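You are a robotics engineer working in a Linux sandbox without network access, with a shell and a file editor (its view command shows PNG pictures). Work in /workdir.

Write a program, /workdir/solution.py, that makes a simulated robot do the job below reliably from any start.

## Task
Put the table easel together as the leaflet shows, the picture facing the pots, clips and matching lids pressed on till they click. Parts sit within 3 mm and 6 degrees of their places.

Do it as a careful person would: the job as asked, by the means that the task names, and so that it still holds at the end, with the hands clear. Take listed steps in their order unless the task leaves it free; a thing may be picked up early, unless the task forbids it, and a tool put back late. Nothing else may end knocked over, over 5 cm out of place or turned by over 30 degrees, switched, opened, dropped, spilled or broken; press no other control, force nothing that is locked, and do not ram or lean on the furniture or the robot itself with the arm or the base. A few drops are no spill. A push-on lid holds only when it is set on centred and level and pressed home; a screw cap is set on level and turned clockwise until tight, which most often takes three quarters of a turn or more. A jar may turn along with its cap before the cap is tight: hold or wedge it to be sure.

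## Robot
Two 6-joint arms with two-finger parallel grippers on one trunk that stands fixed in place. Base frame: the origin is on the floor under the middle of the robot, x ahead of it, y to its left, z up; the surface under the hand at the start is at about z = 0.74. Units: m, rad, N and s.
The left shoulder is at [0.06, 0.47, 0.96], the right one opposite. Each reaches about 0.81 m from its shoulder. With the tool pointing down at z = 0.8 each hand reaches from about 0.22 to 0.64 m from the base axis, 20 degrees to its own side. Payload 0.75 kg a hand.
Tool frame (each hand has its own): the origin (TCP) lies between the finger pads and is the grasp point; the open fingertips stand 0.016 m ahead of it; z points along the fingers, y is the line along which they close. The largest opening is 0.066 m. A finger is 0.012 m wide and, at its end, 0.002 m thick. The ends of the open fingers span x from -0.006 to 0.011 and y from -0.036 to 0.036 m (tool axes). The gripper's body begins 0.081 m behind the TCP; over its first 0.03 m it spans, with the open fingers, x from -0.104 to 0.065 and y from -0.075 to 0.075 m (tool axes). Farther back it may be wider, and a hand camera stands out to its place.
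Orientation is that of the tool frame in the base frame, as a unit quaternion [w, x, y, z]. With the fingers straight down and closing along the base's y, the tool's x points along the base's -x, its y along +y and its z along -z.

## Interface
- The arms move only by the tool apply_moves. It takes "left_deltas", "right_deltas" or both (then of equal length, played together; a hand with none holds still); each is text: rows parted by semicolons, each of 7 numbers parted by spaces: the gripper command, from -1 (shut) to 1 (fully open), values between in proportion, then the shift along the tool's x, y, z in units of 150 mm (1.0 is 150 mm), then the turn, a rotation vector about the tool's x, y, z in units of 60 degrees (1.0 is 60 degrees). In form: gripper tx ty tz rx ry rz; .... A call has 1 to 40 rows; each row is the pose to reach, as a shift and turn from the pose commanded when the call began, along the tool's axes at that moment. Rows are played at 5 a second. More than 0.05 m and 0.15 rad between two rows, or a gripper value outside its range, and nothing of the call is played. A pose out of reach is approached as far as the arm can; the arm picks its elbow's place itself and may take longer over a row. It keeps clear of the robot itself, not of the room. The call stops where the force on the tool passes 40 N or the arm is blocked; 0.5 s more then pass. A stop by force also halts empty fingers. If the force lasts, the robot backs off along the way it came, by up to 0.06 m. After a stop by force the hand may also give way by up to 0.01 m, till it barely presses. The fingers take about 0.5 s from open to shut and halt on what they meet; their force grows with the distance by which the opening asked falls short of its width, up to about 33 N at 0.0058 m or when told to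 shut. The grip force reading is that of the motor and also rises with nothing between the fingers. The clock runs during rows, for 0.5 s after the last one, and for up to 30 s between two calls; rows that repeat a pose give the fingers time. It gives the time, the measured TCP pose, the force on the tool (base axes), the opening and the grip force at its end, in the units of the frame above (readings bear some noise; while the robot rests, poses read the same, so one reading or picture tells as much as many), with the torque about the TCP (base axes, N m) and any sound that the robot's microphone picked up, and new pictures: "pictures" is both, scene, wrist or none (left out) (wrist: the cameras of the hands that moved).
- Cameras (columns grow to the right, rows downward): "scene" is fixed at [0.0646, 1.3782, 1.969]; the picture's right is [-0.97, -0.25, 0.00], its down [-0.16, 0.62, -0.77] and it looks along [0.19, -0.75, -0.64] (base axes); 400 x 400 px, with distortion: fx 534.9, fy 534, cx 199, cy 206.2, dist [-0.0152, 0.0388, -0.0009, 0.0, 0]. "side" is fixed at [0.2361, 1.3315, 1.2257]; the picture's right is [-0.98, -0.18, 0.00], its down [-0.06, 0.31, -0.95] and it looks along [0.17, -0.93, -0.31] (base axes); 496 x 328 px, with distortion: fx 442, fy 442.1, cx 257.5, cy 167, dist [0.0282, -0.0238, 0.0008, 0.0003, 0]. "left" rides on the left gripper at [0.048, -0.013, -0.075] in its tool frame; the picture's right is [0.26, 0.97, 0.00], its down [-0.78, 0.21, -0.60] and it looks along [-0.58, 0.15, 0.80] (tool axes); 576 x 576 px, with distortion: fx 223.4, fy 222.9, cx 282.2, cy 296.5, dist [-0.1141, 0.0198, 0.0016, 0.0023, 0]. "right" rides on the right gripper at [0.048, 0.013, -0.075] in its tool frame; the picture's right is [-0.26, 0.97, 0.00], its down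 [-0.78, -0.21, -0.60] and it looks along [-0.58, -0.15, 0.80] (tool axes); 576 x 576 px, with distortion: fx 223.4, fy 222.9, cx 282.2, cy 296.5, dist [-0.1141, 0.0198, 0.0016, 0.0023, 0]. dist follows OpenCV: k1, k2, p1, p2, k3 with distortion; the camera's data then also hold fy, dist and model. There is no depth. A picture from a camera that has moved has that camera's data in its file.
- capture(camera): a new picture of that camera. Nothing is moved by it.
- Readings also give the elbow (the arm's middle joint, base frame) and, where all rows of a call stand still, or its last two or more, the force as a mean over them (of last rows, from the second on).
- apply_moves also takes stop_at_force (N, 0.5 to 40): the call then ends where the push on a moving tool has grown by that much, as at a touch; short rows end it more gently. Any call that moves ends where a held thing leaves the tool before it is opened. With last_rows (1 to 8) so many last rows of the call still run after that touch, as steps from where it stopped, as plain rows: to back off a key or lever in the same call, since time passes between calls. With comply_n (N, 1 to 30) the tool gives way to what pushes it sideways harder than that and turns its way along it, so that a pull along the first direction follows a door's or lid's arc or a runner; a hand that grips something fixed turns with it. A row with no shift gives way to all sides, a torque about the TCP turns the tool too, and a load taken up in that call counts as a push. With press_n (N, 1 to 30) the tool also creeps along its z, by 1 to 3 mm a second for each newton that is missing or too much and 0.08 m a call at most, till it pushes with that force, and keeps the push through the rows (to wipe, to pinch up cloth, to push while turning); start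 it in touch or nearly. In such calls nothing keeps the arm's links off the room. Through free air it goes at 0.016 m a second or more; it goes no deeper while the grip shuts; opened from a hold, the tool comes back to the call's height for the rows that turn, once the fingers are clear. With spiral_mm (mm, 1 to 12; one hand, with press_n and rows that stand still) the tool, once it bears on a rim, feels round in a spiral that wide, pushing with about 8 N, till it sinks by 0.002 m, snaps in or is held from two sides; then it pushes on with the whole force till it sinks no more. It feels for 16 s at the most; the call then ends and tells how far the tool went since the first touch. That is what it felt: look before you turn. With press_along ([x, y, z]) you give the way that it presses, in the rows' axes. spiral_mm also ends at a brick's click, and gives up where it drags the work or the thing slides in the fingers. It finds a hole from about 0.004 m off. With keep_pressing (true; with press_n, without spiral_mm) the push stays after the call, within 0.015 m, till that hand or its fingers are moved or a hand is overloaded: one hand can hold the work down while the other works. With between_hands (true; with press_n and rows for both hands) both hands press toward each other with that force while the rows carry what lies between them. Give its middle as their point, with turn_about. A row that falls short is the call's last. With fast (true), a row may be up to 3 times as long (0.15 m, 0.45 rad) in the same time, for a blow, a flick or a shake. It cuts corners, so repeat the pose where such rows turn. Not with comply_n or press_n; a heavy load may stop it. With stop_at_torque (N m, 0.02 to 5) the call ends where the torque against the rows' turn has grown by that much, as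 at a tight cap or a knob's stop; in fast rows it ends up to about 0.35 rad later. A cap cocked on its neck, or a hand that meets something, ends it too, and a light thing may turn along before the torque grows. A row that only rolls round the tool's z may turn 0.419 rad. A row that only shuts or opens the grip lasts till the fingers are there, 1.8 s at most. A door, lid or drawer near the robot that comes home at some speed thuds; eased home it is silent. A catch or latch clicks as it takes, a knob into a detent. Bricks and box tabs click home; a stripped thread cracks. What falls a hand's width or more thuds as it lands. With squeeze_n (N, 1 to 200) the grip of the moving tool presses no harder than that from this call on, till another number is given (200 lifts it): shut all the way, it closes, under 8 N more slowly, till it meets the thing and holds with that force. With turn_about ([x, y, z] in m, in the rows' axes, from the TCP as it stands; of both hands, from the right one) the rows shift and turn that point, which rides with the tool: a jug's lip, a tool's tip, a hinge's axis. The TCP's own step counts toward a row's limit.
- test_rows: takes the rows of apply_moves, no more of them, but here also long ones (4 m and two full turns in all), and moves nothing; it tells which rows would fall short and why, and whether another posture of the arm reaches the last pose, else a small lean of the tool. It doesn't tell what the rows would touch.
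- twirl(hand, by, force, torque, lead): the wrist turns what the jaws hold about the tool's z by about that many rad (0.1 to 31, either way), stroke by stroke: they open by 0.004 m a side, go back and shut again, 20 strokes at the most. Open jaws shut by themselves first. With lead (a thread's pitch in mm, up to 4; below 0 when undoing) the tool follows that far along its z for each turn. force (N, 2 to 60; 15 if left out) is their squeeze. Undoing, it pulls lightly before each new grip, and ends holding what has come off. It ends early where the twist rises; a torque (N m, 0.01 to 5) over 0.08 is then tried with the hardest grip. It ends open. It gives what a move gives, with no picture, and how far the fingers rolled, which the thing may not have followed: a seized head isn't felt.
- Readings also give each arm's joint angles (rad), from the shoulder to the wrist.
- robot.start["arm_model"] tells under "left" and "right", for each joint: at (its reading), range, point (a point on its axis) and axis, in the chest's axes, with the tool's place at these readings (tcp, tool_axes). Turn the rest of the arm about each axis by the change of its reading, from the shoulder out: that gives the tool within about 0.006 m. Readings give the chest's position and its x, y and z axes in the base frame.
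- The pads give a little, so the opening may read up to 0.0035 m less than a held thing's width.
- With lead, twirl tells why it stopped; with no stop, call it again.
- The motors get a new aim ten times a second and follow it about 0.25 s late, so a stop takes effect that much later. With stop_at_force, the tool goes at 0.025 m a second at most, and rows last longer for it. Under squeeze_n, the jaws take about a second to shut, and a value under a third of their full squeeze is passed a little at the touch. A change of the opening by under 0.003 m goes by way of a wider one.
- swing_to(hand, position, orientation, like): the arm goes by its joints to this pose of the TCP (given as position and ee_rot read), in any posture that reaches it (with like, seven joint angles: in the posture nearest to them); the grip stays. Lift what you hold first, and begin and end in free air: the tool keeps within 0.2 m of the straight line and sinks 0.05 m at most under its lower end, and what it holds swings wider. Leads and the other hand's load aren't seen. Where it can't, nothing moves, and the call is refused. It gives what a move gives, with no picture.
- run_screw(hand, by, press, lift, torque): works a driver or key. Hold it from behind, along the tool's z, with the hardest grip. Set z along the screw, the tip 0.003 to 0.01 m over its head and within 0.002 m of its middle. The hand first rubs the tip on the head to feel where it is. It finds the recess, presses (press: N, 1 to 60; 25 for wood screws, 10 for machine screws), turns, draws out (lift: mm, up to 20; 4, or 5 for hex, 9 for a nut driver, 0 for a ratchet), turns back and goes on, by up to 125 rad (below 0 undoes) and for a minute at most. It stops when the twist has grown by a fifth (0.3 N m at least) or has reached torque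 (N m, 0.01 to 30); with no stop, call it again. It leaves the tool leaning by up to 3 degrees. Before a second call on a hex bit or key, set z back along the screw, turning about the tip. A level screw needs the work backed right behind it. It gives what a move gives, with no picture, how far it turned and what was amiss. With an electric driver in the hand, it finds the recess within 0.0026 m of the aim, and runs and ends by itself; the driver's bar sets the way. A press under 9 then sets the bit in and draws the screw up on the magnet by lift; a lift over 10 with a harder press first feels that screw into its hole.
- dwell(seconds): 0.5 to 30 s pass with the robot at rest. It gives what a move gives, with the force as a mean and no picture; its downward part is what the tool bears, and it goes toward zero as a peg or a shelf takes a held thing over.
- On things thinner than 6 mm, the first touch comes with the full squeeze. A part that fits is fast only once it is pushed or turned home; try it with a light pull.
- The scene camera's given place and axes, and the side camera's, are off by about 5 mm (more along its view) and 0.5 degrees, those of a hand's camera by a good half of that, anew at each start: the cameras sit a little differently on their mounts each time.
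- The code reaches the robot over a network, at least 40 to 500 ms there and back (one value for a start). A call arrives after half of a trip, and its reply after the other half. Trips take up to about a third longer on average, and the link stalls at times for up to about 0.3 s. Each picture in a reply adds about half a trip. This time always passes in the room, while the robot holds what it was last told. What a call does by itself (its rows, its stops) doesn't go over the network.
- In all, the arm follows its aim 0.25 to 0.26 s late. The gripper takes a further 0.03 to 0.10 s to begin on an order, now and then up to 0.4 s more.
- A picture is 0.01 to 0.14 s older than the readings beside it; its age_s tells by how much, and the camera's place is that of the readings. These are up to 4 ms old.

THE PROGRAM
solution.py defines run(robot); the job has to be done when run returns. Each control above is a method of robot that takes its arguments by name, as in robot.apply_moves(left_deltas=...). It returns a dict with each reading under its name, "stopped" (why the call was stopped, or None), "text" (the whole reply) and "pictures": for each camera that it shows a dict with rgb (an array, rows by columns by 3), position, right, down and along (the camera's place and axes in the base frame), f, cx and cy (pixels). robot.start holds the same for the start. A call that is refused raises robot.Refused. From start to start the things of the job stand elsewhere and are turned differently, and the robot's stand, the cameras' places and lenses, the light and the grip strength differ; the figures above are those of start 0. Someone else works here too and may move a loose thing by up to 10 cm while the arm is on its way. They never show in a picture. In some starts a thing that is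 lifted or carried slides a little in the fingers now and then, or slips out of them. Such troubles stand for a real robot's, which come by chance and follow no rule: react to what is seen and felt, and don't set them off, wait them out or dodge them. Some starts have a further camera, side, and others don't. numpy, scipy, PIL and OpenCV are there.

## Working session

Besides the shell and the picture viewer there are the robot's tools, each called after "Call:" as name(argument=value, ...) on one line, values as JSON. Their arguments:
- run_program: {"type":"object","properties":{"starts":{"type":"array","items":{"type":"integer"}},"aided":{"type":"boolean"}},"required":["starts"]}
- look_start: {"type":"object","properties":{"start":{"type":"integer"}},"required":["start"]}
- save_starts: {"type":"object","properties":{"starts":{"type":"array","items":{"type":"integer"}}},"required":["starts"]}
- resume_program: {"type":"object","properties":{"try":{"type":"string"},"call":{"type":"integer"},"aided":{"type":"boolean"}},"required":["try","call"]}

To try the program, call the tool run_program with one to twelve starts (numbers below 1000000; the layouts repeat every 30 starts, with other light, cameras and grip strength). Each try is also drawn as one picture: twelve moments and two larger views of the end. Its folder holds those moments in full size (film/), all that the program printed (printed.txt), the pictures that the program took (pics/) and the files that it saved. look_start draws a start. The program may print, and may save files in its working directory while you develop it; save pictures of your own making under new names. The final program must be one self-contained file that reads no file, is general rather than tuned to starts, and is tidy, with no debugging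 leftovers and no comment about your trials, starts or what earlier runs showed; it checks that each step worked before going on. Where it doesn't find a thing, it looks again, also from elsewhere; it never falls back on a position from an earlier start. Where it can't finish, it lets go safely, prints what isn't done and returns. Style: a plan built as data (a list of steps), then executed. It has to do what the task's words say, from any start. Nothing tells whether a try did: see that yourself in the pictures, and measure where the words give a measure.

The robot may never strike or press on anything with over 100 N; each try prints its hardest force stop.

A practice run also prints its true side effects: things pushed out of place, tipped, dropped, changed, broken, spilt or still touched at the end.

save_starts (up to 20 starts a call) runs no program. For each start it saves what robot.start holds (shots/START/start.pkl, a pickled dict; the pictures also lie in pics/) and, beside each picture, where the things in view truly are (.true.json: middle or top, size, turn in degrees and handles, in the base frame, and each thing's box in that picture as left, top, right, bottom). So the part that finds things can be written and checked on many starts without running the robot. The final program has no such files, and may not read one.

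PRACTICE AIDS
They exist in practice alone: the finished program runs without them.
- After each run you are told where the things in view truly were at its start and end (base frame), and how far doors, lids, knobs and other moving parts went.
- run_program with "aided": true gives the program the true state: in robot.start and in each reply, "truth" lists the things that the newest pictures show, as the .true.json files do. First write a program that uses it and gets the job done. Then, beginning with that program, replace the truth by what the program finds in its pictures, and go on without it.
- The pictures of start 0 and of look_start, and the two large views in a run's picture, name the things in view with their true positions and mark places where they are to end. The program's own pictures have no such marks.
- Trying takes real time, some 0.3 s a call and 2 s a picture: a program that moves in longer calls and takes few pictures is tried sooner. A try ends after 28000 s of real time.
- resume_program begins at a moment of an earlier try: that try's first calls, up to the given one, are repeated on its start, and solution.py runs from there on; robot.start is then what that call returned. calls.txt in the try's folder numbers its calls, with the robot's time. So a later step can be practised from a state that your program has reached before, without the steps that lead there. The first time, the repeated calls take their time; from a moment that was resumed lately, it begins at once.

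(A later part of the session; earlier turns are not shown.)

```bash
cd /workdir; cat src/g_arm.py src/h_room.py
```

```text
# ---------------------------------------------------------------- an arm

STIFFNESS = np.array([200, 265, 227, 140, 100, 30])  # of the joints (N m per rad)
CALIBRATION_SPREAD = np.r_[np.array([1, 0.7, 0.7, 2.5, 2.5, 2.5]) * DEG, 1e-6, 0.02, 0.02, 0.03, 0.03, 1e-6,
                           spread([6, 6, 3], 0.2), spread(0.5, 0.3)]


class Arm(Chain):
    """An arm with its calibration. Poses are true ones, as far as the calibration knows."""

    def __init__(self, robot, name):
        super().__init__(1 if name == 'left' else -1)
        self.robot, self.name = robot, name
        self.calibration = np.zeros(len(CALIBRATION_SPREAD))
        self.trim = np.eye(4)  # what the last pictures added to the calibration, good for poses nearby
        self.drift = np.zeros(6)  # by how much the last moves missed their goal
        self.opening, self.load, self.grip, self.blue, self.sure, self.clicks = OPEN, None, None, TABLE_BLUE, False, 0
        self.note(robot.start)
        self.command = self.tool(self.q)
        self.given_mount = self.mount = inv(self.tool(self.q)) @ self.given_camera(robot.start['pictures'][name])

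    @staticmethod
    def given_camera(picture):
        return frame(picture['position'], picture['right'], picture['down'], picture['along'])

    def note(self, reply):
        self.q = self.joints(pose(reply[self.name + '_position'], Rotation.from_quat(np.roll(reply[self.name + '_ee_rot'], -1)).as_rotvec()))
        self.width = reply[self.name + '_width']
        self.force = np.array(reply[self.name + '_ft_force'])  # DEV
        self.clicks += any(sound in line for line in reply['text'].splitlines() if line.startswith('heard') for sound in ('snap', 'click'))
        return reply

    def bent(self, q, calibration):
        return q + calibration[:6] + calibration[6:12] * self.levers(q)

    def stand(self, calibration):
        return self.trim @ pose(self.shoulder) @ pose(calibration[12:15], calibration[15:18]) @ pose(-self.shoulder)

    def true(self, q, calibration=None):
        calibration = self.calibration if calibration is None else calibration
        return self.stand(calibration) @ self.tool(self.bent(q, calibration))

    def camera(self, q, calibration=None):
        calibration = self.calibration if calibration is None else calibration
        return self.true(q, calibration) @ pose(calibration[18:21], calibration[21:]) @ self.mount

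    @property
    def T(self):
        return self.true(self.q)

    def solve(self, T):
        """The readings at which the tool is truly at T."""
        bent = self.joints(inv(self.stand(self.calibration)) @ T)
        q = bent - self.calibration[:6]
        return q + bent - self.bent(q, self.calibration)

    def ease(self, T):
        """How far within reach and the joints' limits poses are (m; negative beyond), and their joint angles."""
        q = self.solve(T)
        limits = np.minimum(q - LOWEST, HIGHEST - q).min(-1)
        stretch = np.maximum(self.stretch(self.tool(q)), self.stretch(inv(self.stand(self.calibration)) @ T))
        return np.minimum(np.maximum(REACH - stretch, (UTMOST_REACH - stretch) / 5), limits * 0.1), q

    def balls(self, q, width=None):
        """Centres and radii of balls that fill the gripper and the forearm."""
        hand = hand_balls(self.width if width is None else width)
        _, forearm, _, tool = self.links(self.bent(q, self.calibration))
        stand = self.stand(self.calibration)
        centres = [apply(stand @ tool, hand[..., :3]), apply(stand @ forearm, np.outer([0, 0.07, 0.13, 0.19, 0.25], Z))]
        return np.concatenate(centres, -2), np.r_[hand.reshape(-1, *hand.shape[-2:])[0, :, 3], np.full(5, 0.042)]

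    def swing(self, q):
        """Goes to joint angles in free air; unlike rows, this does not depend on the pose last commanded."""
        q = q - self.rest_offset(q, 0)
        T = self.tool(q)
        self.note(self.robot.swing_to(hand=self.name, position=T[:3, 3].tolist(), like=np.insert(q, 2, 0).tolist(),
                                      orientation=np.roll(Rotation.from_matrix(T[:3, :3]).as_quat(), 1).tolist()))
        self.command, self.sure = T, True

    def settle(self):
        """In free air, makes sure again of the pose last commanded."""
        if not self.sure:
            self.swing(self.q)

    def play(self, commands, **options):
        """Plays commanded tool poses as rows. Returns why it was stopped, if it was."""
        for first in range(0, len(commands), 40):
            chunk = commands[first:first + 40]
            steps = twist_to(np.eye(4), inv(self.command) @ chunk) / np.repeat([0.15, np.pi / 3], 3)
            rows = ';'.join(' '.join('%.6f' % value for value in [2 * self.opening / OPEN - 1, *step]) for step in steps)
            reply = self.note(self.robot.apply_moves(**{self.name + '_deltas': rows}, **options))
            self.command = self.tool(self.q) if reply['stopped'] else chunk[-1]
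            if reply['stopped']:
                self.sure = False
                return reply['stopped']

    def follow(self, path, tendency=0, lead=0):
        """Goes through joint angles, commanding ahead of each by what the joints will trail."""
        steps = np.diff(np.vstack([self.q, path]), axis=0) * min(len(path), 4) + tendency
        aims = path + lead - self.rest_offset(path, np.clip(steps / 0.003, -1, 1))
        commands, last = [], self.joints(self.command)
        for aim in aims:
            distance, angle = apart(self.tool(last), self.tool(aim))
            commands.extend(np.linspace(last, aim, int(max(distance / 0.047, angle / 0.145)) + 2)[1:])
            last = aim
        return self.play(self.tool(np.array(commands)))

    def between(self, start, end, step=0.04):
        """Joint angles evenly from start (left out) to end, with the tool moving about a step each time."""
        poses = self.tool(np.linspace(start, end, 9))
        distance, angle = apart(poses[:-1], poses[1:])
        return np.linspace(start, end, int(max(8 * distance.max(), 2.5 * angle.max(), 0.2 * abs(end - start).max()) / step) + 2)[1:]

    def line(self, T, step=0.02):
        """Moves the tool straight to a pose."""
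        twist = twist_to(self.T, T)
        count = int(max(norm(twist[:3]), norm(twist[3:]) * 0.2) / step) + 1
        return self.follow(self.solve(nudge(self.T, np.outer(np.arange(1, count + 1) / count, twist))))

    def close_in(self, T, step=0.008):
        """Like `line`, for moves that go on in one direction: each makes up for what the earlier ones missed by."""
        stopped = self.line(nudge(T, -self.drift), step)
        self.drift = np.clip(self.drift + 0.4 * twist_to(T, self.T), -spread(5, 1), spread(5, 1))
        return stopped

    def press(self, poses, way, forces):
        """Goes through poses at which something may be in the way, pushing along a direction with a force (N) at each.

        The command leads by what that force bends each joint, so that the tool does not push sideways as well."""
        poses = nudge(np.array(poses), -self.drift)
        path = self.solve(poses)
        pinch = lambda q: apply(self.true(q), PINCH[None])[..., 0, :]
        levers = (pinch(path[-1] + 1e-6 * np.eye(6)) - pinch(path[-1])) @ way * 1e6
        return self.follow(path, self.solve(shifted(poses, way * 0.003)) - path, np.outer(forces, levers / STIFFNESS))

    def fingers(self, opening, **options):
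        self.opening = min(opening, OPEN)
        return self.play(self.tool(self.q - self.rest_offset(self.q, 0))[None], **options)

    def look(self, other):
        picture = self.robot.capture(camera=self.name)['pictures'][self.name]
        self.q = self.joints(self.given_camera(picture) @ inv(self.given_mount))
        view = View(picture)
        view.arm, view.q, view.hands = self, self.q, [(arm, arm.q, arm.width) for arm in (self, other)]
        return self.place(view)

    def place(self, view):
        """Gives a picture of this arm's its pose as now calibrated, and masks out this hand, the trunk and the other arm."""
        view.T, view.blue, view.free[:] = self.camera(view.q), self.blue, 1
        view.free[int(0.84 * view.size[1]):] = 0
        for (arm, q, width), sign in itertools.product(view.hands, (-1, 1)):
            for part in finger(sign, width):
                view.hide(apply(arm.true(q), part))
        for x, y in itertools.product((0, 60, 120), range(-600, 600, 60)):
            view.hide(np.insert(rectangle(x, x + 60, y, y + 60), 2, 842, axis=1) * MM)
        other, q, width = view.hands[1]
        centres, radii = other.balls(q, width)
        view.hide_balls(centres[radii > 0], radii[radii > 0])
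        return view

    def find_blue(self, views):
        """Learns how this camera shows the table: as the bluer half of what lies in the middle."""
        rgb = np.vstack([view.colours(GRID[40:120:2, 50:270:2])[0] for view in views]).astype(float)
        blueness = (rgb[:, 2] - rgb[:, 0]) / (rgb.sum(1) + 30)
        self.blue = np.median(rgb[blueness >= np.median(blueness)], 0)

    def find_camera(self, views):
        """Corrects the camera's place on the hand from where its pictures show the open fingertips."""
        shifts = []
        for view in views:
            bare = copy.copy(view)
            bare.T, bare.free = self.mount, np.ones_like(view.free)
            tips = match([bare], [(FINGERTIPS, np.eye(4))], spread(3.5, 0.01))
            shifts.append(Sighting(bare, FINGERTIPS, tips, spread(3.5, 0.01)).T[:3, 3])
        self.mount = shifted(self.mount, -np.median(shifts, 0))


# ---------------------------------------------------------------- moving among the things

MARGIN = 0.022  # kept from all things while travelling
BACK = 0.06  # how far from a thing the hand begins to reach for it


def aimed(place, heading, lean, roll):
    """A tool pose that leans from straight down toward a heading (degrees)."""
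    return pose(place) @ spin(Z, heading * DEG) @ spin(Y, np.pi - lean * DEG) @ spin(Z, roll * DEG)


class Route:
    """The search for a free way of one arm: a tree of joint angles grows from either end until the two meet."""
    WEIGHTS = np.array([0.5, 0.5, 0.4, 0.25, 0.3, 0.25])

    def __init__(self, room, arm, goal):
        self.room, self.arm, self.ends, self.solids = room, arm, np.array([arm.q, goal]), room.solids(arm.load)
        self.tools, self.space, self.caution = arm.true(self.ends), room.space(arm, self.ends, self.solids), 1

    def free(self, q):
        """Whether joint angles leave the margin, which narrows toward ends that lie in tight places, and keep a pot upright."""
        arm = self.arm
        away = norm(arm.true(q)[:, None, :3, 3] - self.tools[:, :3, 3], axis=2)
        needed = (self.space - np.maximum(0.15 * self.space, MM) + 0.2 * self.caution ** 2 * away).min(1)
        free = self.room.space(arm, q, self.solids) >= np.minimum(MARGIN * (1 + self.caution) / 2, needed)
        if arm.load and arm.load.kind in POTS.values():
            tilts = np.arccos((arm.true(np.vstack([self.ends, q])) @ arm.load.relative)[:, 2, 2].clip(-1, 1))
            free &= tilts[2:] < tilts[:2].max() + 20 * DEG
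        return free

    def advance(self, starts, targets):
        """How far the arm gets from each start toward its target."""
        legs = [np.vstack([start, self.arm.between(start, target, 0.012)]) for start, target in zip(starts, targets)]
        free = np.split(self.free(np.vstack(legs)), np.cumsum([len(leg) for leg in legs])[:-1])
        return np.array([leg[np.argmin([*each[1:], False])] for leg, each in zip(legs, free)])

    def grow(self, tree, targets):
        """Adds branches toward some targets to a tree (a list of ways from its root) and returns them."""
        stems = [tree[k] for k in cdist(targets * self.WEIGHTS, [way[-1] * self.WEIGHTS for way in tree]).argmin(1)]
        branches = [[*stem, tip] for stem, tip in zip(stems, self.advance([stem[-1] for stem in stems], targets))]
        tree += [way for way in branches if (way[-1] != way[-2]).any()]
        return branches

    def targets(self, tree, count=60):
        """Joint angles drawn by chance, above the tree's tips and above the straight way."""
        tips = np.array([tree[k][-1] for k in RANDOM.integers(len(tree), size=count)])
        share, size = RANDOM.uniform(-1, 1, (count, 1)).clip(0), RANDOM.uniform(0.2, 1, (count, 1))
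        tools = self.arm.true(tips + share * (self.ends.sum(0) - tree[0][0] - tips))
        scatter = RANDOM.normal(size=(count, 6)) * spread(35, 12) + np.pad(Z * 0.1 - tools[:, :3, 2] * 0.04, ((0, 0), (0, 3)))
        ease, q = self.arm.ease(nudge(tools, scatter * size * (1 + share)))
        return np.vstack([self.ends.sum(0) - tree[0][0], q[ease > 0][:12]])

    def shorten(self, way):
        kept = [0]
        while kept[-1] < len(way) - 1:
            later = way[kept[-1] + 1:]
            reached = (self.advance([way[kept[-1]]] * len(later), later) == later).all(1)
            kept.append(kept[-1] + 1 + np.flatnonzero(reached).max(initial=0))
        return way[kept]

    def find(self):
        """Joint angles to pass through, or None."""
        if (self.advance(self.ends[:1], self.ends[1:]) == self.ends[1]).all():
            return self.ends
        trees, found = [[[end]] for end in self.ends], []
        for turn, self.caution in enumerate(np.linspace(1.3, 0, 40).clip(0, 1)):
            own, other = trees[turn % 2], trees[1 - turn % 2]
            branches = self.grow(own, self.targets(own))
            for way, back in zip(branches, self.grow(other, np.array([way[-1] for way in branches]))):
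                if (way[-1] == back[-1]).all():
                    found.append(np.array(way + back[-2::-1])[::1 - 2 * (turn % 2)])
            if found:
                length = lambda way: norm(np.diff(way, axis=0) * self.WEIGHTS, axis=1).sum()
                return min(map(self.shorten, sorted(found, key=length)[:2]), key=length)


class Room:
    """The two arms and the things on the table, and ways for an arm to get about without touching any."""

    def __init__(self, robot):
        self.robot, self.arms, self.things = robot, [Arm(robot, 'right'), Arm(robot, 'left')], []
        self.unknown = []

    def other(self, arm):
        return self.arms[arm is self.arms[0]]

    def all(self, *kinds):
        return [thing for thing in self.things if thing.kind in kinds]

    def solids(self, *without):
        return [TABLE_TOP, *TRUNK, *self.unknown, *[solid for thing in self.things if thing not in without for solid in thing.boxes()]]

    def space(self, arm, q, solids, width=None):
        """For joint angles, how far the arm and its load stay from the solids and from the other arm."""
        centres, radii = arm.balls(q, width)
        others, other_radii = self.other(arm).balls(self.other(arm).q)
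        if arm.load:
            centres = np.concatenate([centres, apply(arm.true(q) @ arm.load.relative, arm.load.kind.skin)], 1)
            radii = np.r_[radii, np.zeros(len(arm.load.kind.skin))]
        least = clearance(centres, radii, solids)
        near = norm(centres - others.mean(0), axis=2).min(1) < 0.45
        gaps = cdist(centres[near, ::2].reshape(-1, 3), others[::2]) - other_radii[::2]
        least[near] = np.minimum(least[near], (gaps.min(1).reshape(-1, len(radii[::2])) - radii[::2]).min(1, initial=1) - 0.02)
        return least

    def route(self, arm, goal):
        return Route(self, arm, goal).find()

    def travel(self, arm, goal, nodes=None, short=0):
        """Goes to joint angles by a free way, or until the tool is so far short of them."""
        arm.trim, arm.drift = np.eye(4), np.zeros(6)
        arm.settle()
        nodes = self.route(arm, goal) if nodes is None else nodes
        if nodes is None:
            raise Trouble(f'the {arm.name} arm finds no free way')
        path = np.vstack([np.vstack([arm.between(start, end), end]) for start, end in zip(nodes, nodes[1:])])[:-1]
        path = path[:max(1, (apart(arm.tool(path), arm.tool(goal))[0] >= short).sum())]
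        stopped = arm.follow(path)
        if stopped or abs(arm.q - path[-1]).max() > 0.1:
            raise Trouble(f'the {arm.name} arm was held up: {stopped}')

    def back_off(self, arm):
        """Draws the hand straight back and up, as far as that brings it nearer to nothing."""
        ways = np.array([-arm.T[:3, 2] * back * (not arm.load) + Z * up for back in (0.09, 0.06, 0.03, 0) for up in (0.08, 0.04, 0.02, 0)])
        solids = self.solids(arm.load)
        least = min(self.space(arm, arm.q[None], solids)[0], MARGIN) - MM
        for way in ways[np.argsort(-norm(ways, axis=1))][:-1]:
            ease, q = arm.ease(shifted(arm.T, np.outer(np.linspace(0.15, 1, 8), way)))
            if ease.min() > -0.005 and self.space(arm, q, solids).min() > least:
                return arm.follow(q)

    def viewpoints(self, arm, points, ranges, without=(), liking=lambda directions: 0):
        """Joint angles from which the arm's camera shows these points well, best first."""
        middle = points.mean(0)
        azimuth, elevation, distance = [a.ravel() for a in np.meshgrid(np.arange(0, 360, 15) * DEG, np.arange(15, 90, 14) * DEG, ranges)]
        sights = spin(Z, azimuth) @ spin(Y, np.pi / 2 + elevation)
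        eyes = middle - sights[:, :3, 2] * distance[:, None]
        cameras = shifted(sights, eyes)[:, None] @ spin(Z, np.arange(0, 360, 20) * DEG) @ spin(X, -28 * DEG)
        ease, q = arm.ease(cameras @ inv(arm.mount))
        usable = np.nonzero(ease > 0.005)
        space = np.full(ease.shape, -1.0)
        space[usable] = self.space(arm, q[usable], self.solids(arm.load), OPEN)
        merits = np.where(space > MARGIN, np.minimum(space, 0.035) * 5 + np.minimum(ease, 0.03) * 3 - 0.06 * abs(q - arm.q).max(-1), -9)
        centres, radii = self.other(arm).balls(self.other(arm).q)
        found = []
        for k in np.flatnonzero(merits.max(1) > -9):
            rays = points - eyes[k]
            along = np.clip((centres - eyes[k]) @ rays.T / dot(rays, rays), 0, 1)
            hidden = (norm(centres[:, None] - eyes[k] - along[..., None] * rays, axis=2) < radii[:, None] + 3 * MM).any(0)
            hidden |= distances(eyes[k] + np.multiply.outer(np.linspace(0, 1, 20), rays), TRUNK[0]).min(0) < 0.012
            for shape, T in blockers_of(thing for thing in self.things if thing not in without):
                local = apply(inv(T), np.vstack([eyes[k], points]))
                hidden |= shape.hides(local[0], local[1:])
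            merit = merits[k].max() + 1.5 * (1 - hidden.mean()) - 0.5 * np.log(distance[k]) + liking(-sights[k, :3, 2])
            found.append((merit, k, q[k, merits[k].argmax()]))
        return [q for *_, q in sorted(found, reverse=True)]

    def visit(self, arm, choices):
        """Goes to the first of some joint angles that can be got to; False if none can."""
        for q in choices[:4]:
            nodes = self.route(arm, q)
            if nodes is not None:
                self.travel(arm, q, nodes)
                return True
        return False

    def holds(self, arm, kind, T, rise, solids, grips=slice(None), askew=False):
        """How much room and reach (m; none if negative) each grip leaves for a thing at T, under each of its variants.

        The hand comes or goes open along its fingers, and shut along `rise`."""
        count = len(kind.variants if askew else kind.symmetries)
        tools = (T @ kind.variants[:count])[:, None] @ kind.grips[grips]
        ease, q = arm.ease(np.array([tools, tools @ pose(-Z * BACK / 2), tools @ pose(-Z * BACK), shifted(tools, rise)]))
        merits = np.minimum(ease.min(0) / 2, 0.012)
        merits[len(kind.symmetries):, kind.widths[grips] > 0.01] = -1
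        own = [] if kind is BASE else Thing(kind, T).boxes()
        for k in range(4):
            usable = np.nonzero(merits > 0)
            if len(usable[0]):
                centres, radii = arm.balls(q[k][usable], kind.widths[grips][usable[1]] + kind.gapes[usable[0]])
                space = np.minimum(clearance(centres, radii, solids, 0.015), 3 * clearance(centres, radii, own[:9 * (k < 3)], 0.005))
                merits[usable] = np.minimum(merits[usable], space - MM)
        return merits
```

```bash
cd /workdir; cat src/i_scene.py src/j_plan.py
```

```text
# ---------------------------------------------------------------- knowing where things are

SWEEP = [((0.55, -0.42, 1.04), 10, 20, 0), ((0.52, -0.22, 1.0), 100, 25, -30), ((0.5, -0.16, 1.06), 10, 25, 0),
         ((0.42, -0.05, 1.0), 45, 25, 75), ((0.33, -0.08, 1.06), 10, 5, 0), ((0.3, -0.06, 0.99), 10, 38, -70),
         ((0.36, -0.24, 0.99), 60, 40, 10), ((0.33, -0.45, 1.06), 0, 5, 0)]
UNSEEN = [box(200, 1100, -800, 800, 0, 915), box(690, 1100, -500, 500, 0, 1005)]
INVENTORY = [[LEAFLET, SIDE, SIDE], [BLOCK, PICTURE], [RAIL, RAIL, REST, *POTS.values(), *LIDS.values(), CLIP, CLIP]]
FIXTURES = (LEAFLET, BLOCK, REST)


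class Scene(Room):
    """The room as the hand cameras show it."""

    def look(self, arm):
        return arm.look(self.other(arm))

    def blockers(self, *without):
        return blockers_of(thing for thing in self.things if thing not in without)

    def on_table(self, points):
        i, j = np.moveaxis(np.clip(np.rint((points - GRID[0, 0])[..., :2] / CELL).astype(int), 0, np.subtract(self.table.shape, 1)), -1, 0)
        return self.table[i, j]

    def overview(self, arm, number):
        place, heading, lean, roll = SWEEP[number]
        return arm.solve(aimed(np.multiply(place, [1, -arm.side, 1]), -arm.side * heading, lean, -arm.side * roll))

    def park(self, arm):
        if not arm.load and abs(arm.q - self.overview(arm, -1)).max() > 0.1:
            self.travel(arm, self.overview(arm, -1))

    def sweep(self):
        """Pictures of the whole table from both hands, which end parked."""
        views = []
        self.park(self.arms[1])
        for arm in self.arms:
            arm.opening = arm.opening if arm.load else OPEN
            for q in [self.overview(arm, number) for number in range(len(SWEEP)) if not arm.load]:
                if self.space(arm, q[None], self.solids(), OPEN)[0] > MARGIN and self.visit(arm, [q]):
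                    views.append(self.look(arm))
        return views

    def peer(self, place, size=0.04):
        """Brings a free hand to where it has a good view of a place, from a side chosen by chance. Returns its arm, if it did."""
        side = unit(RANDOM.normal(size=3) * [1, 1, 0] + Z * 1.5)
        arm = max(self.arms, key=lambda arm: arm.side * place[1] + RANDOM.normal() * 0.06 - bool(arm.load))
        self.park(self.other(arm))
        arm.opening = OPEN
        points = place + np.insert(circle(0, 0, size, 8), 2, 0.02, axis=1)
        if self.visit(arm, self.viewpoints(arm, points, size + np.array([0.17, 0.24, 0.33]), liking=lambda sight: sight @ side)):
            return arm

    def glance(self, places, size=0.04):
        arms = (self.peer(place, size) for place in places)
        return [self.look(arm) for arm in arms if arm]

    def survey(self):
        """Calibrates the arms and finds everything."""
        self.unknown = UNSEEN
        for arm in self.arms:
            arm.swing(self.overview(arm, -1))
        views = self.sweep()
        for arm in self.arms:
            own = [view for view in views if view.arm is arm]
            arm.find_camera(own)
            arm.find_blue(own)
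        for _ in range(3):
            if self.calibrate([view.arm.place(view) for view in views]):
                break
            views += self.glance([(x, y, TABLE) for x in (0.4, 0.55) for y in (-0.12, 0, 0.12)])
        else:
            raise Trouble('the base was not found')
        self.table = Evidence(views).table()
        self.read_rings(views)
        self.take_stock(views)

    def calibrate(self, views):
        """Finds the base, and fits both arms to how their pictures show it. False if too few do."""
        def sightings(T, sd):
            found = [Sighting(view, BASE, match([view], [(BASE, T)], sd) @ T, sd) for view in views]
            return [sighting.weigh(spread(0.7, 0.12)) for sighting in found if sighting.quality > 0.78 and sighting.count > 60]

        def misfits(x):
            calibration = dict(zip(self.arms, x.reshape(-1)[6:].reshape(2, -1)))
            return [seen.misfit(seen.view.arm.camera(seen.view.q, calibration[seen.view.arm]), nudge(T, x[0])) for seen in good]

        for _, guess in Evidence(views, area=Evidence(views).table()).guesses(BASE)[:3]:
            good, T = max([(sightings(T, spread([25, 25, 12], 3.5)), T) for T in ways_round(BASE, guess)], key=lambda found: len(found[0]))
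            if min(sum(seen.view.arm is arm for seen in good) for arm in self.arms) >= 3:
                for again in (True, False):
                    x = adjust(np.r_[spread([50, 50, 0.01], [0.01, 0.01, 10]), CALIBRATION_SPREAD, CALIBRATION_SPREAD].reshape(-1, 6), misfits)
                    T = nudge(T, x[0])
                    for arm, calibration in zip(self.arms, x[1:].reshape(2, -1)):
                        arm.calibration = calibration
                    views = [view.arm.place(view) for view in views]
                    good = sightings(T, spread(3, 0.6)) if again else good
                self.base = Thing(BASE, T)
                self.things = [self.base]
                return True
        return False

    def read_rings(self, views):
        """Which colour the ring round each well has."""
        ring = lambda x: np.insert(circle(x, -67.5, 25), 2, 20, axis=1) * MM
        agreement = lambda order: sum(painted(views, colour, self.base.T, ring(x), Z) for colour, x in zip(order, WELLS))
        self.wells = dict(zip(max(itertools.permutations(PAINTS), key=agreement), WELLS))

    def confirm(self, thing, views, sd):
        """Whether the pictures show a thing about where it is thought to be; if so, its pose is brought up to date."""
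        blockers = self.blockers(thing)
        views = clearest(views, thing.kind, thing.T, blockers)
        T, quality, _ = locate(views, thing.kind, thing.T, sd, blockers) if views else (thing.T, 0, 0)
        if quality > 0.55:
            thing.T = T
        return quality > 0.55

    def gone(self, thing, views):
        """Whether the pictures show a thing's place well, but not the thing."""
        views = [view for view in views if len(view.outline(thing.kind.shape, thing.T, self.blockers(thing))[0]) > 40]
        return bool(views) and not self.confirm(thing, views, spread(4, 2))

    def take_stock(self, views, lost=()):
        """Checks the loose things against the pictures and searches for those that are missing, if need be from elsewhere."""
        lost = [*lost, *[thing for thing in self.things if thing.carrier is None and thing is not self.base and self.gone(thing, views)]]
        self.things = [thing for thing in self.things if thing not in lost]
        for attempt in range(4):
            if attempt:
                views = views[-16:] + self.glance(self.hiding_places(views, lost))
            missing = []
            for kinds in INVENTORY:
                evidence = Evidence(views, self.things, self.table)
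                for number, kind in enumerate(kinds):
                    if len(self.all(kind)) <= kinds[:number].count(kind):
                        found = evidence.find(kind)
                        (self.things if found else missing).append(found or kind)
            if not set(missing) - set(FIXTURES if attempt else ()):
                break
            self.unknown = UNSEEN if set(missing) & {LEAFLET, SIDE, PICTURE} else self.unknown
        self.things += [thing for thing in lost if thing.kind in FIXTURES and thing.kind in missing]
        self.unknown = []
        self.ground(views)

    def search(self, lost):
        """Looks for a thing, beginning round where it was last seen, and keeping clear of where it may be."""
        riders = [thing for thing in self.things if thing.carrier is lost]
        place, radius = lost.middle * [1, 1, 0] + Z * TABLE, lost.kind.shape.radius
        height = 0.2 if riders else 0.02 + lost.kind.shape.high[2]
        self.unknown = [(pose(place), Z * height, radius + 0.1)]
        views = self.glance([place] * 3, radius)
        if lost is not self.base:
            return self.take_stock(views, [lost])
        found = Evidence(views, [thing for thing in self.things if thing not in [lost, *riders]], self.table).find(BASE, riders)
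        lost.T = level(found.T) if found else lost.T
        self.unknown = []
        self.take_stock(views)

    def ground(self, views):
        """Fits once more, as standing on the table, the boards that nothing else bears."""
        for thing in self.all(SIDE, RAIL, PICTURE):
            T, middle = thing.T, np.r_[thing.middle[:2], TABLE + 0.005]
            if thing.carrier is None and min(distances(middle, bearer.boxes()[0]) for bearer in self.all(BASE, BLOCK, REST)) > 0.02:
                thing.T = shifted(T, Z * (TABLE - apply(T, thing.kind.skin)[:, 2].min()))
                if not self.confirm(thing, views, spread([7, 7, 0.5], 1)):
                    thing.T = T

    def hiding_places(self, views, lost, count=5):
        """Where things were lost, and where the pictures show the least of the bare table."""
        gaps = cv2.blur((1 - Evidence(views, self.things, self.table).of('blue', 0)) * self.table, (9, 9))
        for thing in self.things:
            gaps[distances(GRID + Z * 0.005, thing.boxes()[0]) < 0.012] = 0
        gaps *= np.min([norm(GRID - arm.shoulder, axis=2) for arm in self.arms], 0) < 0.76
        places = [thing.middle * [1, 1, 0] + Z * TABLE for thing in lost[:2]]
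        while len(places) < count:
            places.append(GRID.reshape(-1, 3)[(gaps * RANDOM.uniform(0.5, 1, gaps.shape)).argmax()])
            gaps[norm(GRID - places[-1], axis=2) < 0.08] = 0
        return sorted(places, key=lambda place: place[1])


# ---------------------------------------------------------------- the leaflet's steps

@dataclass(eq=False)
class Step:
    """One part to be fitted. Poses are in the base's frame, points in the part's."""
    name: str
    kind: Kind
    place: np.ndarray  # where the part ends
    depth: float  # how far it goes in, along its own z
    joints: list  # the points at which it meets what bears it (mm)
    force: float  # the most that it takes to press it home (N)
    on: tuple = ()  # the steps whose parts bear it; the base if none
    entry: np.ndarray = None  # where it is set down, if it then settles into its place by itself
    hook: float = 0  # if it has no chamfer to guide it: where along its x the edge lies that is slid in first
    clicks: bool = False
    part: Thing = None  # once it is in
    done: bool = False

    def __post_init__(self):
        self.entry = self.place if self.entry is None else self.entry
        self.joints = np.array(self.joints) * MM
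        self.failed_holds, self.refits = [], 0

    def home(self):
        """The place, turned the same way round as the part."""
        homes = self.place @ self.kind.symmetries
        return homes[apart(homes, self.part.relative)[1].argmin()]

    def error(self):
        """The twist from the part's place to where it is."""
        return twist_to(self.home(), self.part.relative) * [1, 1, 1, 1, 1, not self.kind.round]

    def within(self, distance, angle):
        """Whether the part's middle is within so many mm and degrees of its place."""
        error = self.error()
        middle = np.cross(error[3:], self.place[:3, :3] @ self.kind.shape.middle) + error[:3]
        return norm(middle) < distance * MM and norm(error[3:]) < angle * DEG

    def undo(self):
        """Counts the part as loose again, and returns it."""
        part, self.part, self.done = self.part, None, False
        part.ride(None)
        return part

    def give(self):
        """The motion by which the place follows the one part that bears it."""
        return nudge(self.on[0].place, self.on[0].error()) @ inv(self.on[0].place) if len(self.on) == 1 else np.eye(4)


def at(x, y, z, lean=0):
    return pose(np.array([x, y, z]) * MM, -X * lean * DEG)


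def leaflet_steps(wells):
    """The plan, for wells whose rings have these colours."""
    sides = [Step(f'{hand} side', SIDE, at(x, 28.9, 7), 0.013, [(0, -13, 0), (0, 40, 0)], 6, hook=0.0045)
             for hand, x in (('left', -90), ('right', 90))]
    ends = [(-90, 0, 0), (90, 0, 0)]
    rails = [Step('top rail', RAIL, at(0, 59.35, 137.8), 0.022, ends, 5, on=sides),
             Step('lower rail', RAIL, at(0, -13.65, 21.7), 0.021, ends, 0, on=sides, entry=at(0, -12, 23, -7))]
    picture = Step('picture', PICTURE, at(0, -2.2, 44.6, 16), 0.012, ends, 0, on=sides, entry=at(0, -1.8, 44.2, 7))
    clips = [Step(f'{hand} clip', CLIP, picture.place @ at(x, 0, 127), 0.021, [(-15, 0, 0), (15, 0, 0)], 20, on=[picture], clicks=True)
             for hand, x in (('left', -60.15), ('right', 60.15))]
    pots = [Step(f'{colour} pot', POTS[colour], at(x, -67.5, 6), 0.014, [(0, 0, 0)], 0) for colour, x in wells.items()]
    lids = [Step(f'{colour} lid', LIDS[colour], pot.place @ at(0, 0, 36.3), 0.008, [(0, 0, 0)], 20, on=[pot], hook=-0.0185, clicks=True)
            for colour, pot in zip(wells, pots)]
    return [*sides, *rails, picture, *clips, *pots, *lids]


def way_out(thing):
    """How a thing is lifted clear of whatever it stands in."""
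    return Z * (0.04 if thing.kind in (SIDE, PICTURE, RAIL) else 0.03)


def way_in(step, T):
    """From a part's place to where it hovers."""
    return T[:3, 2] * (step.depth + HOVER)


HOVER = 0.016


# ---------------------------------------------------------------- where the base should stand

class Sites:
    """Poses of the base on a lattice, with the ways between them and how well each suits the steps to come."""

    def __init__(self, scene, steps):
        self.scene, self.steps, base = scene, [step for step in steps if step.part is None], scene.base.T
        near = lambda here, low, high: here + 0.02 * np.arange(min(0, int((low - here) / 0.02)), max(0, int((high - here) / 0.02)) + 1)
        x, y, turn = np.meshgrid(near(base[0, 3], 0.3, 0.66), near(base[1, 3], -0.22, 0.22), np.arange(36) * 10 * DEG, indexing='ij')
        self.shape = x.shape
        self.poses = pose(np.c_[x.ravel(), y.ravel(), np.full(x.size, TABLE)], np.outer(turn + yaw_of(base), Z))
        self.here = np.argmin(np.add(*apart(self.poses, base)))
        self.loose = [thing for thing in scene.things if thing.carrier is None and thing.kind not in (BASE, SIDE, PICTURE, *FIXTURES)
                      and thing not in scene.stubborn]
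        gaps = np.array([self.gap(thing) for thing in self.loose]).reshape(-1, x.size)
        self.crowded = gaps < np.minimum(0.012, gaps[:, [self.here]] - MM)
        fixed = [self.gap(thing) for thing in scene.things if thing.carrier is None and thing not in [scene.base, *self.loose]]
        corners = apply(self.poses, np.insert(rectangle(-110, 110, -85, 85), 2, 0, axis=1) * MM)
        self.room = np.where(scene.on_table(corners).all(1), np.min(fixed, 0, initial=0.05), -1)
        self.costs, self.previous = self.ways()

    def gap(self, thing):
        points = apply(thing.T, thing.kind.skin if thing.kind is not LEAFLET else thing.kind.skin[thing.kind.skin[:, 2] < 0.1])
        points = np.unique(np.round(points * [1, 1, 0] / 0.004), axis=0) * 0.004 + Z * (TABLE + 0.01)
        return np.concatenate([distances(apply(inv(poses), points), (BASE.boxes[0][0], BASE.boxes[0][1] + Z, 0)).min(1)
                               for poses in np.array_split(self.poses, 12)])

    def spare_reach(self, arm, tools):
        """For each pose of the base, by how much the arm reaches the handiest of some tool poses in the base's frame."""
        wrists = np.unique(np.round(apply(tools, -Z[None] * HAND).reshape(-1, 3) / 0.012), axis=0) * 0.012
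        return REACH - cdist(apply(inv(self.poses), arm.shoulder[None])[:, 0], wrists).min(1, initial=9)

    def ways(self):
        """What it costs to slide the base to each pose, in moves, and from where it comes."""
        grips = BASE.grips[BASE.fitting | all(thing.carrier is not self.scene.base for thing in self.scene.things)]
        held = np.max([self.spare_reach(arm, grips) for arm in self.scene.arms if not arm.load], 0) > 0.02
        usable = (self.room > min(0.012, self.room[self.here] - MM)) & held
        usable[self.here] = True
        number, crowded, edges = np.arange(len(self.poses)).reshape(self.shape), self.crowded, []
        for move in set(itertools.product((-1, 0, 1), repeat=3)) - {(0, 0, 0)}:
            inner = tuple(slice(max(0, -step), size - max(0, step)) for step, size in zip(move[:2], self.shape))
            start, end = number[inner].ravel(), np.roll(number, np.negative(move), (0, 1, 2))[inner].ravel()
            start, end = start[usable[start] & usable[end]], end[usable[start] & usable[end]]
            cost = norm(np.multiply(move, (0.04, 0.04, 0.05))) * (1 + 2 * np.exp(-self.room[end] / 0.015))
            edges.append((cost + 0.5 * (crowded[:, end] & ~crowded[:, start]).sum(0) + 0.5 * (start == self.here), start, end))
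        cost, start, end = (np.concatenate(column) for column in zip(*edges))
        return dijkstra(csr_matrix((cost, (start, end)), (number.size,) * 2), indices=self.here, return_predecessors=True)

    def built(self, base, count):
        """The solids of the easel, standing at a pose, when so many of the steps to come are done."""
        done = [(thing.kind, thing.relative) for thing in self.scene.things if thing.carrier is self.scene.base]
        parts = [(BASE, np.eye(4)), *done, *[(step.kind, step.place) for step in self.steps[:count]]]
        return [solid for kind, T in parts for solid in Thing(kind, base @ T).boxes()]

    def best(self):
        """The way, as poses, to where the base suits the steps best for the least trouble, and the things that lie in it."""
        scene, costs = self.scene, self.costs.copy()
        fixtures = [TABLE_TOP, *TRUNK, *[solid for thing in scene.all(*FIXTURES) for solid in thing.boxes()]]
        takes = {(arm, kind): np.any([scene.holds(arm, kind, thing.T, way_out(thing), fixtures, kind.fitting).max(0) > 0
                                      for thing in scene.all(kind) if thing.carrier is None], 0)
                 for arm in scene.arms for kind in {step.kind for step in self.steps}}
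        for count, step in enumerate(self.steps):
            kind = step.kind
            tools = (step.entry @ kind.symmetries[::1 + kind.round])[:, None] @ kind.grips[kind.fitting]
            hands = hand_balls(np.broadcast_to(kind.widths[kind.fitting] + 2 * PLAY, tools.shape[:2]).ravel())
            solids = self.built(np.eye(4), count) + [box(-900, 900, -900, 900, -99, 0)]
            roomy = clearance(apply(tools.reshape(-1, 4, 4), hands[..., :3]), hands[0, :, 3], solids).reshape(tools.shape[:2]) > 0.004
            tools = shifted(tools, way_in(step, step.entry))
            strain = lambda arm, grips: 3 * np.exp(np.minimum(-self.spare_reach(arm, tools[roomy & grips]) / 0.012, 5))
            detour = 4 if kind in (SIDE, PICTURE) else 0.8
            costs += np.min([[strain(arm, takes[arm, kind]), strain(arm, True) + detour] for arm in scene.arms], (0, 1))
        for thing in scene.stubborn & set(scene.things):
            toward = min((arm.shoulder - thing.middle for arm in scene.arms), key=norm)
            reaching = thing.middle + np.outer(np.linspace(0, 0.4, 6), toward)
            costs += 8 * (cdist(self.poses[:, :2, 3], reaching[:, :2]).min(1) < 0.2) * (thing.carrier is None)
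        tried = []
        for _ in range(8):
            site = costs.argmin()
            if costs[site] == np.inf:
                break
            penalty = self.awkwardness(self.poses[site], takes)
            tried.append((costs[site] + penalty, site))
            costs[np.add(*np.multiply(apart(self.poses, self.poses[site]), [[1], [0.12]])) < 0.03] = np.inf
            if min(tried)[0] < costs.min() + 0.2:
                break
        way = [min(tried)[1]]
        self.total = min(tried)[0], len(tried)  # DEV
        while way[0] != self.here:
            way.insert(0, self.previous[way[0]])
        return self.poses[way], [thing for thing, crowded in zip(self.loose, self.crowded)
                                 if crowded[way].any() or self.cut_off(thing, self.poses[way[-1]])]

    def around(self, count, *without):
        """The solids of what still stands on the table at a step, apart from the easel."""
        kinds = [*FIXTURES, *[step.kind for step in self.steps[count:]]]
        things = [thing for thing in self.scene.all(*kinds) if thing.carrier is None and thing not in without]
        return [TABLE_TOP, *TRUNK, *[solid for thing in things for solid in thing.boxes()]]

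    def cut_off(self, thing, base):
        """Whether the easel, built at a pose, will be in the way of taking a thing when its turn has come."""
        count = max(count * (step.kind is thing.kind) for count, step in enumerate(self.steps))
        merit = lambda solids: max(self.scene.holds(arm, thing.kind, thing.T, way_out(thing), solids, askew=True).max() for arm in self.scene.arms)
        if norm(thing.middle - base[:3, 3]) > 0.4:
            return False
        least = merit(self.around(count, thing) + self.built(base, count))
        return least < 0.003 and least < 0.7 * merit(self.around(count, thing))

    def awkwardness(self, base, takes):
        """What a close look at the arms' postures and at what stands around adds to a pose's cost."""
        scene, total = self.scene, 0
        for count, step in enumerate(self.steps):
            if not step.kind.round:
                solids = self.built(base, count) + self.around(count + 1, *self.loose)
                T = base @ step.entry
                merits = {arm: scene.holds(arm, step.kind, T, way_in(step, T), solids, step.kind.fitting).max(0) for arm in scene.arms}
                direct = max(merits[arm][takes[arm, step.kind]].max(initial=-1) for arm in scene.arms)
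                anyhow = max(merits[arm].max() for arm in scene.arms)
                total += 20 if anyhow <= 0 else (4 if step.kind in (SIDE, PICTURE) else 0.5) if direct <= 0 else np.exp(-direct / 0.002)
        return total
```

```bash
cd /workdir; cat src/k_hand.py src/k_insert.py
```

```text
# ---------------------------------------------------------------- taking and leaving things

IN_HAND = spread([2.5, 0.5, 2.5], [1, 3, 1])  # how unsure a held thing's pose is, about the pinch and in the tool's axes


class Lost(Trouble):
    """A thing is not where it was thought to be."""

    def __init__(self, thing, how):
        super().__init__(f'the {thing.kind.name} {how}')
        self.thing = thing


class Hands(Scene):
    """Taking things, seeing how they lie in the hand, and setting them down."""

    def approach(self, arm, T, short=0):
        """Brings the tool to a pose, or to so far short of it; the other arm makes way if it has to."""
        arm.trim = np.eye(4)
        goal, other = arm.solve(T), self.other(arm)
        crowded = not other.load and self.space(arm, arm.between(arm.q, goal), []).min() < 0.035
        nodes = None if crowded else self.route(arm, goal)
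        if nodes is None and not other.load:
            self.park(other)
        self.travel(arm, goal, nodes, short)

    def grasp(self, arm, thing, number, variant=0):
        """Takes hold of a thing by one of its kind's grips, looking at it on the way."""
        kind = thing.kind
        grip, width = kind.variants[variant] @ kind.grips[number], kind.widths[number]
        arm.opening = min(width + kind.gapes[variant], OPEN)
        self.approach(arm, thing.T @ grip @ pose(-Z * BACK))
        standoff = arm.T
        try:
            for back, sd in ((BACK / 2, spread(5, 2.5)), (0, spread(2, 1))):
                planned = thing.T @ grip
                if not self.confirm(thing, [self.look(arm)], sd):
                    raise Lost(thing, 'is not in its place')
                if apart(planned, thing.T @ grip)[0] > 0.012:
                    raise Trouble(f'the {kind.name} has shifted')
                arm.close_in(thing.T @ grip @ pose(-Z * back), 0.012)
            arm.fingers(0)
            if abs(arm.width - width + 0.0015) > 0.003:
                arm.fingers(max(arm.width, width) + 2 * PLAY)
                raise Lost(thing, 'is not between the fingers')
        except Trouble:
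            arm.line(standoff, 0.015)
            raise
        at_pinch = pose(-PINCH) @ inv(arm.T) @ thing.T @ grip @ pose(PINCH)
        thing.carrier, arm.load, arm.grip = arm, thing, number
        between_pads = nudge(np.eye(4), twist_to(np.eye(4), at_pinch) * [1, 0, 1, 0, 1, 0])
        thing.relative = pose(PINCH) @ between_pads @ pose(-PINCH) @ inv(kind.grips[number])

    def check_grip(self, arm):
        thing = arm.load
        if thing and arm.width < thing.kind.widths[arm.grip] - 0.004:
            thing.ride(None)
            arm.load = None
            raise Lost(thing, 'has slipped out')

    def inspect(self, arm):
        """Sees how the held thing lies between the fingers."""
        self.check_grip(arm)
        thing, view, fits = arm.load, self.look(arm), []
        for slack in (1, 3, 6):
            T = match([view], [(thing.kind, thing.T)], IN_HAND * slack ** np.array([1, 0, 1, 0.4, 1, 0.4]), (), arm.T @ pose(PINCH)) @ thing.T
            fits.append(Sighting(view, thing.kind, T, spread(0.5, 0.5)))
            if fits[-1].quality > 0.75:
                break
        best = max(fits, key=lambda sighting: sighting.quality)
        if best.quality > 0.55:
            thing.T = best.T

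    def lift(self, arm, by):
        arm.line(shifted(arm.T, by), 0.012)
        self.check_grip(arm)

    def carry(self, arm, T):
        """Brings the held thing to a pose, allowing for how it has shifted in the hand on the way."""
        self.approach(arm, T @ inv(arm.load.relative), 0.05)
        self.inspect(arm)
        self.approach(arm, T @ inv(arm.load.relative))
        self.check_grip(arm)

    def set_down(self, arm, T):
        """Sets the held thing on the table."""
        thing = arm.load
        self.carry(arm, shifted(T, way_out(thing)))
        arm.close_in(shifted(T, Z * 0.012) @ inv(thing.relative))
        arm.press(shifted(T, np.outer([0.007, 0.003, 0, -0.003], Z)) @ inv(thing.relative), -Z, [0, 0.5, 1, 2])
        self.release(arm)
        thing.T = T
        if not self.confirm(thing, [self.look(arm)], spread(5, 3)):
            raise Lost(thing, 'is not where it was set down')

    def hand_over(self, arm, T, number):
        """Holds the thing out at a pose, for the other hand to take by a grip."""
        thing = arm.load
        self.carry(arm, T)
        self.grasp(self.other(arm), thing, number)
        self.open_hand(arm)

    def release(self, arm, carrier=None):
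        arm.load.ride(carrier)
        self.open_hand(arm)

    def open_hand(self, arm):
        """Opens the fingers and draws the hand back along them."""
        thing, arm.load = arm.load, None
        arm.fingers(thing.kind.widths[arm.grip] + 2 * PLAY)
        arm.line(arm.T @ pose(-Z * BACK), 0.015)

    def compare(self, views, bearers=(), sd=spread(3, 1)):
        """Fits the base, some parts on it, what the hands hold and the arms' trims to pictures of one moment.

        Returns how well each thing fitted, from 0 to 1."""
        fixed, held = [self.base, *bearers], [view.arm.load for view in views if view.arm.load]
        sight = lambda view, thing, T, sd: (thing, Sighting(view, thing.kind, T, sd, self.blockers(thing)))
        seen = []
        for view in views:
            motion = match([view], [(thing.kind, thing.T) for thing in fixed], sd, self.blockers(*fixed))
            seen += [sight(view, thing, motion @ thing.T, spread(1.5, 1)) for thing in fixed]
        self.reconcile(views, seen, [self.base], sd)
        before = {thing: thing.relative for thing in [*bearers, *held]}
        for thing in [*bearers, *held]:
            pivot, slack = (thing.carrier.T @ pose(PINCH), IN_HAND) if thing in held else (thing.T, SEATED)
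            thing.T = match(views, [(thing.kind, thing.T)], slack, self.blockers(thing), pivot) @ thing.T
        seen = [sight(view, thing, thing.T, spread(1, 0.7)) for view in views for thing in [*fixed, *held]]
        self.reconcile(views, seen, [*fixed, *held], sd / 3)
        quality = {thing: np.average([0] + [s.quality for t, s in seen if t is thing], weights=[3] + [s.count for t, s in seen if t is thing])
                   for thing in [*fixed, *held]}
        for thing, relative in before.items():
            thing.relative = thing.relative if quality[thing] > 0.45 else relative
        return quality

    def reconcile(self, views, seen, things, sd):
        """Moves the things and trims the arms so that they agree with the sightings."""
        arms = list({view.arm: None for view in views})
        seen = [(thing, sighting.weigh(spread(0.15, 0.05))) for thing, sighting in seen if sighting.quality > 0.45]
        pivots = [arm.T for arm in arms] + [t.carrier.T @ pose(PINCH) if t.carrier in self.arms else t.T for t in things]
        spreads = [spread(1.5, 0.4)] * len(arms)
        spreads += [sd * [1, 1, 0.01, 0.01, 0.01, 1] if t is self.base else IN_HAND if t.carrier in self.arms else SEATED for t in things]
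        cameras, poses = {view: view.T for view in views}, {thing: thing.T for thing in self.things}

        def motions(x):
            own = dict(zip([*arms, *things], np.array(pivots) @ pose(x[:, :3], x[:, 3:]) @ inv(np.array(pivots))))
            return lambda body: own.get(getattr(body, 'carrier', None), np.eye(4)) @ own.get(body, np.eye(4))

        def misfits(x):
            moved = motions(x)
            return [sighting.misfit(moved(sighting.view.arm) @ cameras[sighting.view], moved(thing) @ poses[thing]) for thing, sighting in seen]

        moved = motions(adjust(spreads, misfits))
        for arm in arms:
            arm.trim = moved(arm) @ arm.trim
        for thing in things:
            thing.T = moved(thing) @ poses[thing]
        for view in views:
            view.arm.place(view)


SEATED = spread(1, 1.5)


# ---------------------------------------------------------------- setting a part in

HOOKING = [(3, -5, 5, 0), (0, -5, 5, 1.5), (0, -3, 5, 2.5), (0, -1, 5, 2.5), (0, 1, 5, 2.5), (0, 3, 5, 2.5), (0, 5, 5, 2.5), (0, 6.5, 5, 2.5),
           (-2, 5.5, 4.5, 3), (-4, 3.5, 3, 3), (-6, 1.5, 1.5, 3), (-8, 0, 0, 3)]
LOWERING = [(1, 0, 0, 0), (-1, 0, 0, 0), (-3, 0, 0, 0), (-5, 0, 0, 0), (-7, 0, 0, 0.5), (-8, 0, 0, 1)]
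# Rows of: height over the rim (mm), slide (mm), tilt (degrees) and push (N).


class Insertion:
    """One hand sets the part that it holds into its place, while the other hand's camera watches."""

    def __init__(self, job, arm, step, entry):
        self.job, self.arm, self.observer, self.step, self.entry = job, arm, job.other(arm), step, entry
        self.part, self.bearers, self.turn, self.give = arm.load, [bearer.part for bearer in step.on], np.eye(4), step.give()
        self.rows = HOOKING if step.hook else LOWERING

    @property
    def target(self):
        return self.job.base.T @ self.give @ self.entry

    def tool(self, height, slide=0, tilt=0):
        """The tool's pose with the part at a height over its place, slid (mm) and tilted (degrees) about its hooking edge."""
        edge = self.turn @ pose(X * self.step.hook)
        motion = edge @ pose((slide * MM, 0, height)) @ spin(Y, np.sign(self.step.hook) * tilt * DEG) @ inv(edge)
        return self.target @ motion @ inv(self.part.relative)

    def miss(self):
        """From where the part's joints belong to where they are."""
        return apply(inv(self.target) @ self.part.T, self.step.joints) - self.step.joints

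    def height(self):
        return self.miss()[:, 2].max()

    def say(self, label, quality={}):  # DEV
        print('    %-6s' % label, (self.miss() / MM).round(1).tolist(), (twist_to(np.eye(4), inv(self.target) @ self.part.T)[3:] / DEG).round(1), self.arm.force, np.round(list(quality.values()), 2))  # DEV

    def look(self):
        job = self.job
        for sd in (spread(3, 1), spread(8, 2.5)):
            job.check_grip(self.arm)
            quality = job.compare([job.look(self.arm), job.look(self.observer)], self.bearers, sd)
            self.say('look', quality)  # DEV
            if max(quality[thing] for thing in [job.base, *self.bearers]) > 0.6 and quality[self.part] > 0.45:
                return
            job.inspect(self.arm)
        raise Lost(job.base, f'or the {self.step.name} cannot be made out')

    def watch(self):
        """Brings the other hand's camera to where it shows the joints from another side than this hand's does."""
        joints = apply(self.target, self.step.joints + Z * (self.step.depth + 0.004))
        own = unit(self.arm.camera(self.arm.q)[:3, 3] - joints.mean(0))
        points = (joints[:, None] + RANDOM.normal(size=(12, 3)).clip(-1, 1) * [0.015, 0.015, 0.004]).reshape(-1, 3)
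        ranges = np.array([0.13, 0.17, 0.22, 0.28]) + norm(np.ptp(joints, axis=0)) / 4
        self.observer.opening = OPEN
        self.job.visit(self.observer, self.job.viewpoints(self.observer, points, ranges, [self.part], lambda sight: -0.6 * abs(sight @ own)))

    def press(self, poses, forces):
        return self.arm.press(poses, -self.target[:3, 2], forces)

    def enter(self):
        """Lowers the part from where it hovers until it is some way in. False if it has landed on the rim."""
        arm, depth = self.arm, self.step.depth
        self.look()
        self.give = self.step.give()
        arm.line(self.tool(depth + 0.014, *self.rows[0][1:3]), 0.008)
        self.say('line')  # DEV
        arm.drift = np.zeros(6)
        for height in (0.0095, 0.005):
            arm.close_in(self.tool(depth + height, *self.rows[0][1:3]))
            self.say('close')  # DEV
        self.press([self.tool(depth + height * MM, slide, tilt) for height, slide, tilt, _ in self.rows], [row[3] for row in self.rows])
        self.say('in')  # DEV
        self.look()
        return self.height() < depth - 0.0025

    def seat(self):
        """Lowers the part the rest of the way and presses, ever harder, until it is home. False if it does not get there."""
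        arm, step = self.arm, self.step
        heights = np.linspace(self.height(), 0, int(max(self.height(), 0) / 0.003) + 2)
        self.press([self.tool(height) for height in heights], np.linspace(0, 2, len(heights)))
        self.say('down')  # DEV
        for force in range(5, step.force + 1, 5):
            if arm.clicks if step.clicks else self.height() < 0.001:
                break
            self.press([self.tool(0)] * 3, [force - 2, force, force])
            self.say('push%d' % force)  # DEV
        return arm.clicks or not step.clicks

    def leave(self):
        """Eases off and leaves the part centred."""
        job, arm, step = self.job, self.arm, self.step
        self.give[0, 3] *= step.kind.round
        for _ in range(3):
            self.press([self.tool(self.miss()[:, 2].mean())], [0])
            self.say('ease')  # DEV
            if step.kind not in (PICTURE, CLIP) or abs(self.miss()[0, 0]) < MM:
                break
        job.release(arm, job.base)
        step.part, self.part.relative = self.part, step.place @ inv(step.entry) @ self.part.relative

    def run(self):
        job, arm, step = self.job, self.arm, self.step
        job.carry(arm, self.tool(step.depth + HOVER) @ self.part.relative)
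        self.watch()
        job.ck('hover')  # DEV
        arm.clicks = 0
        for _ in range(4):
            if self.enter() and self.seat():
                return self.leave()
            job.lift(arm, self.target[:3, 2] * (step.depth + HOVER - self.height()))
            self.turn = self.turn @ spin(Z, np.pi)
        step.failed_holds.append((arm, arm.grip))
        raise Trouble(f'the {step.name} does not go in')
```

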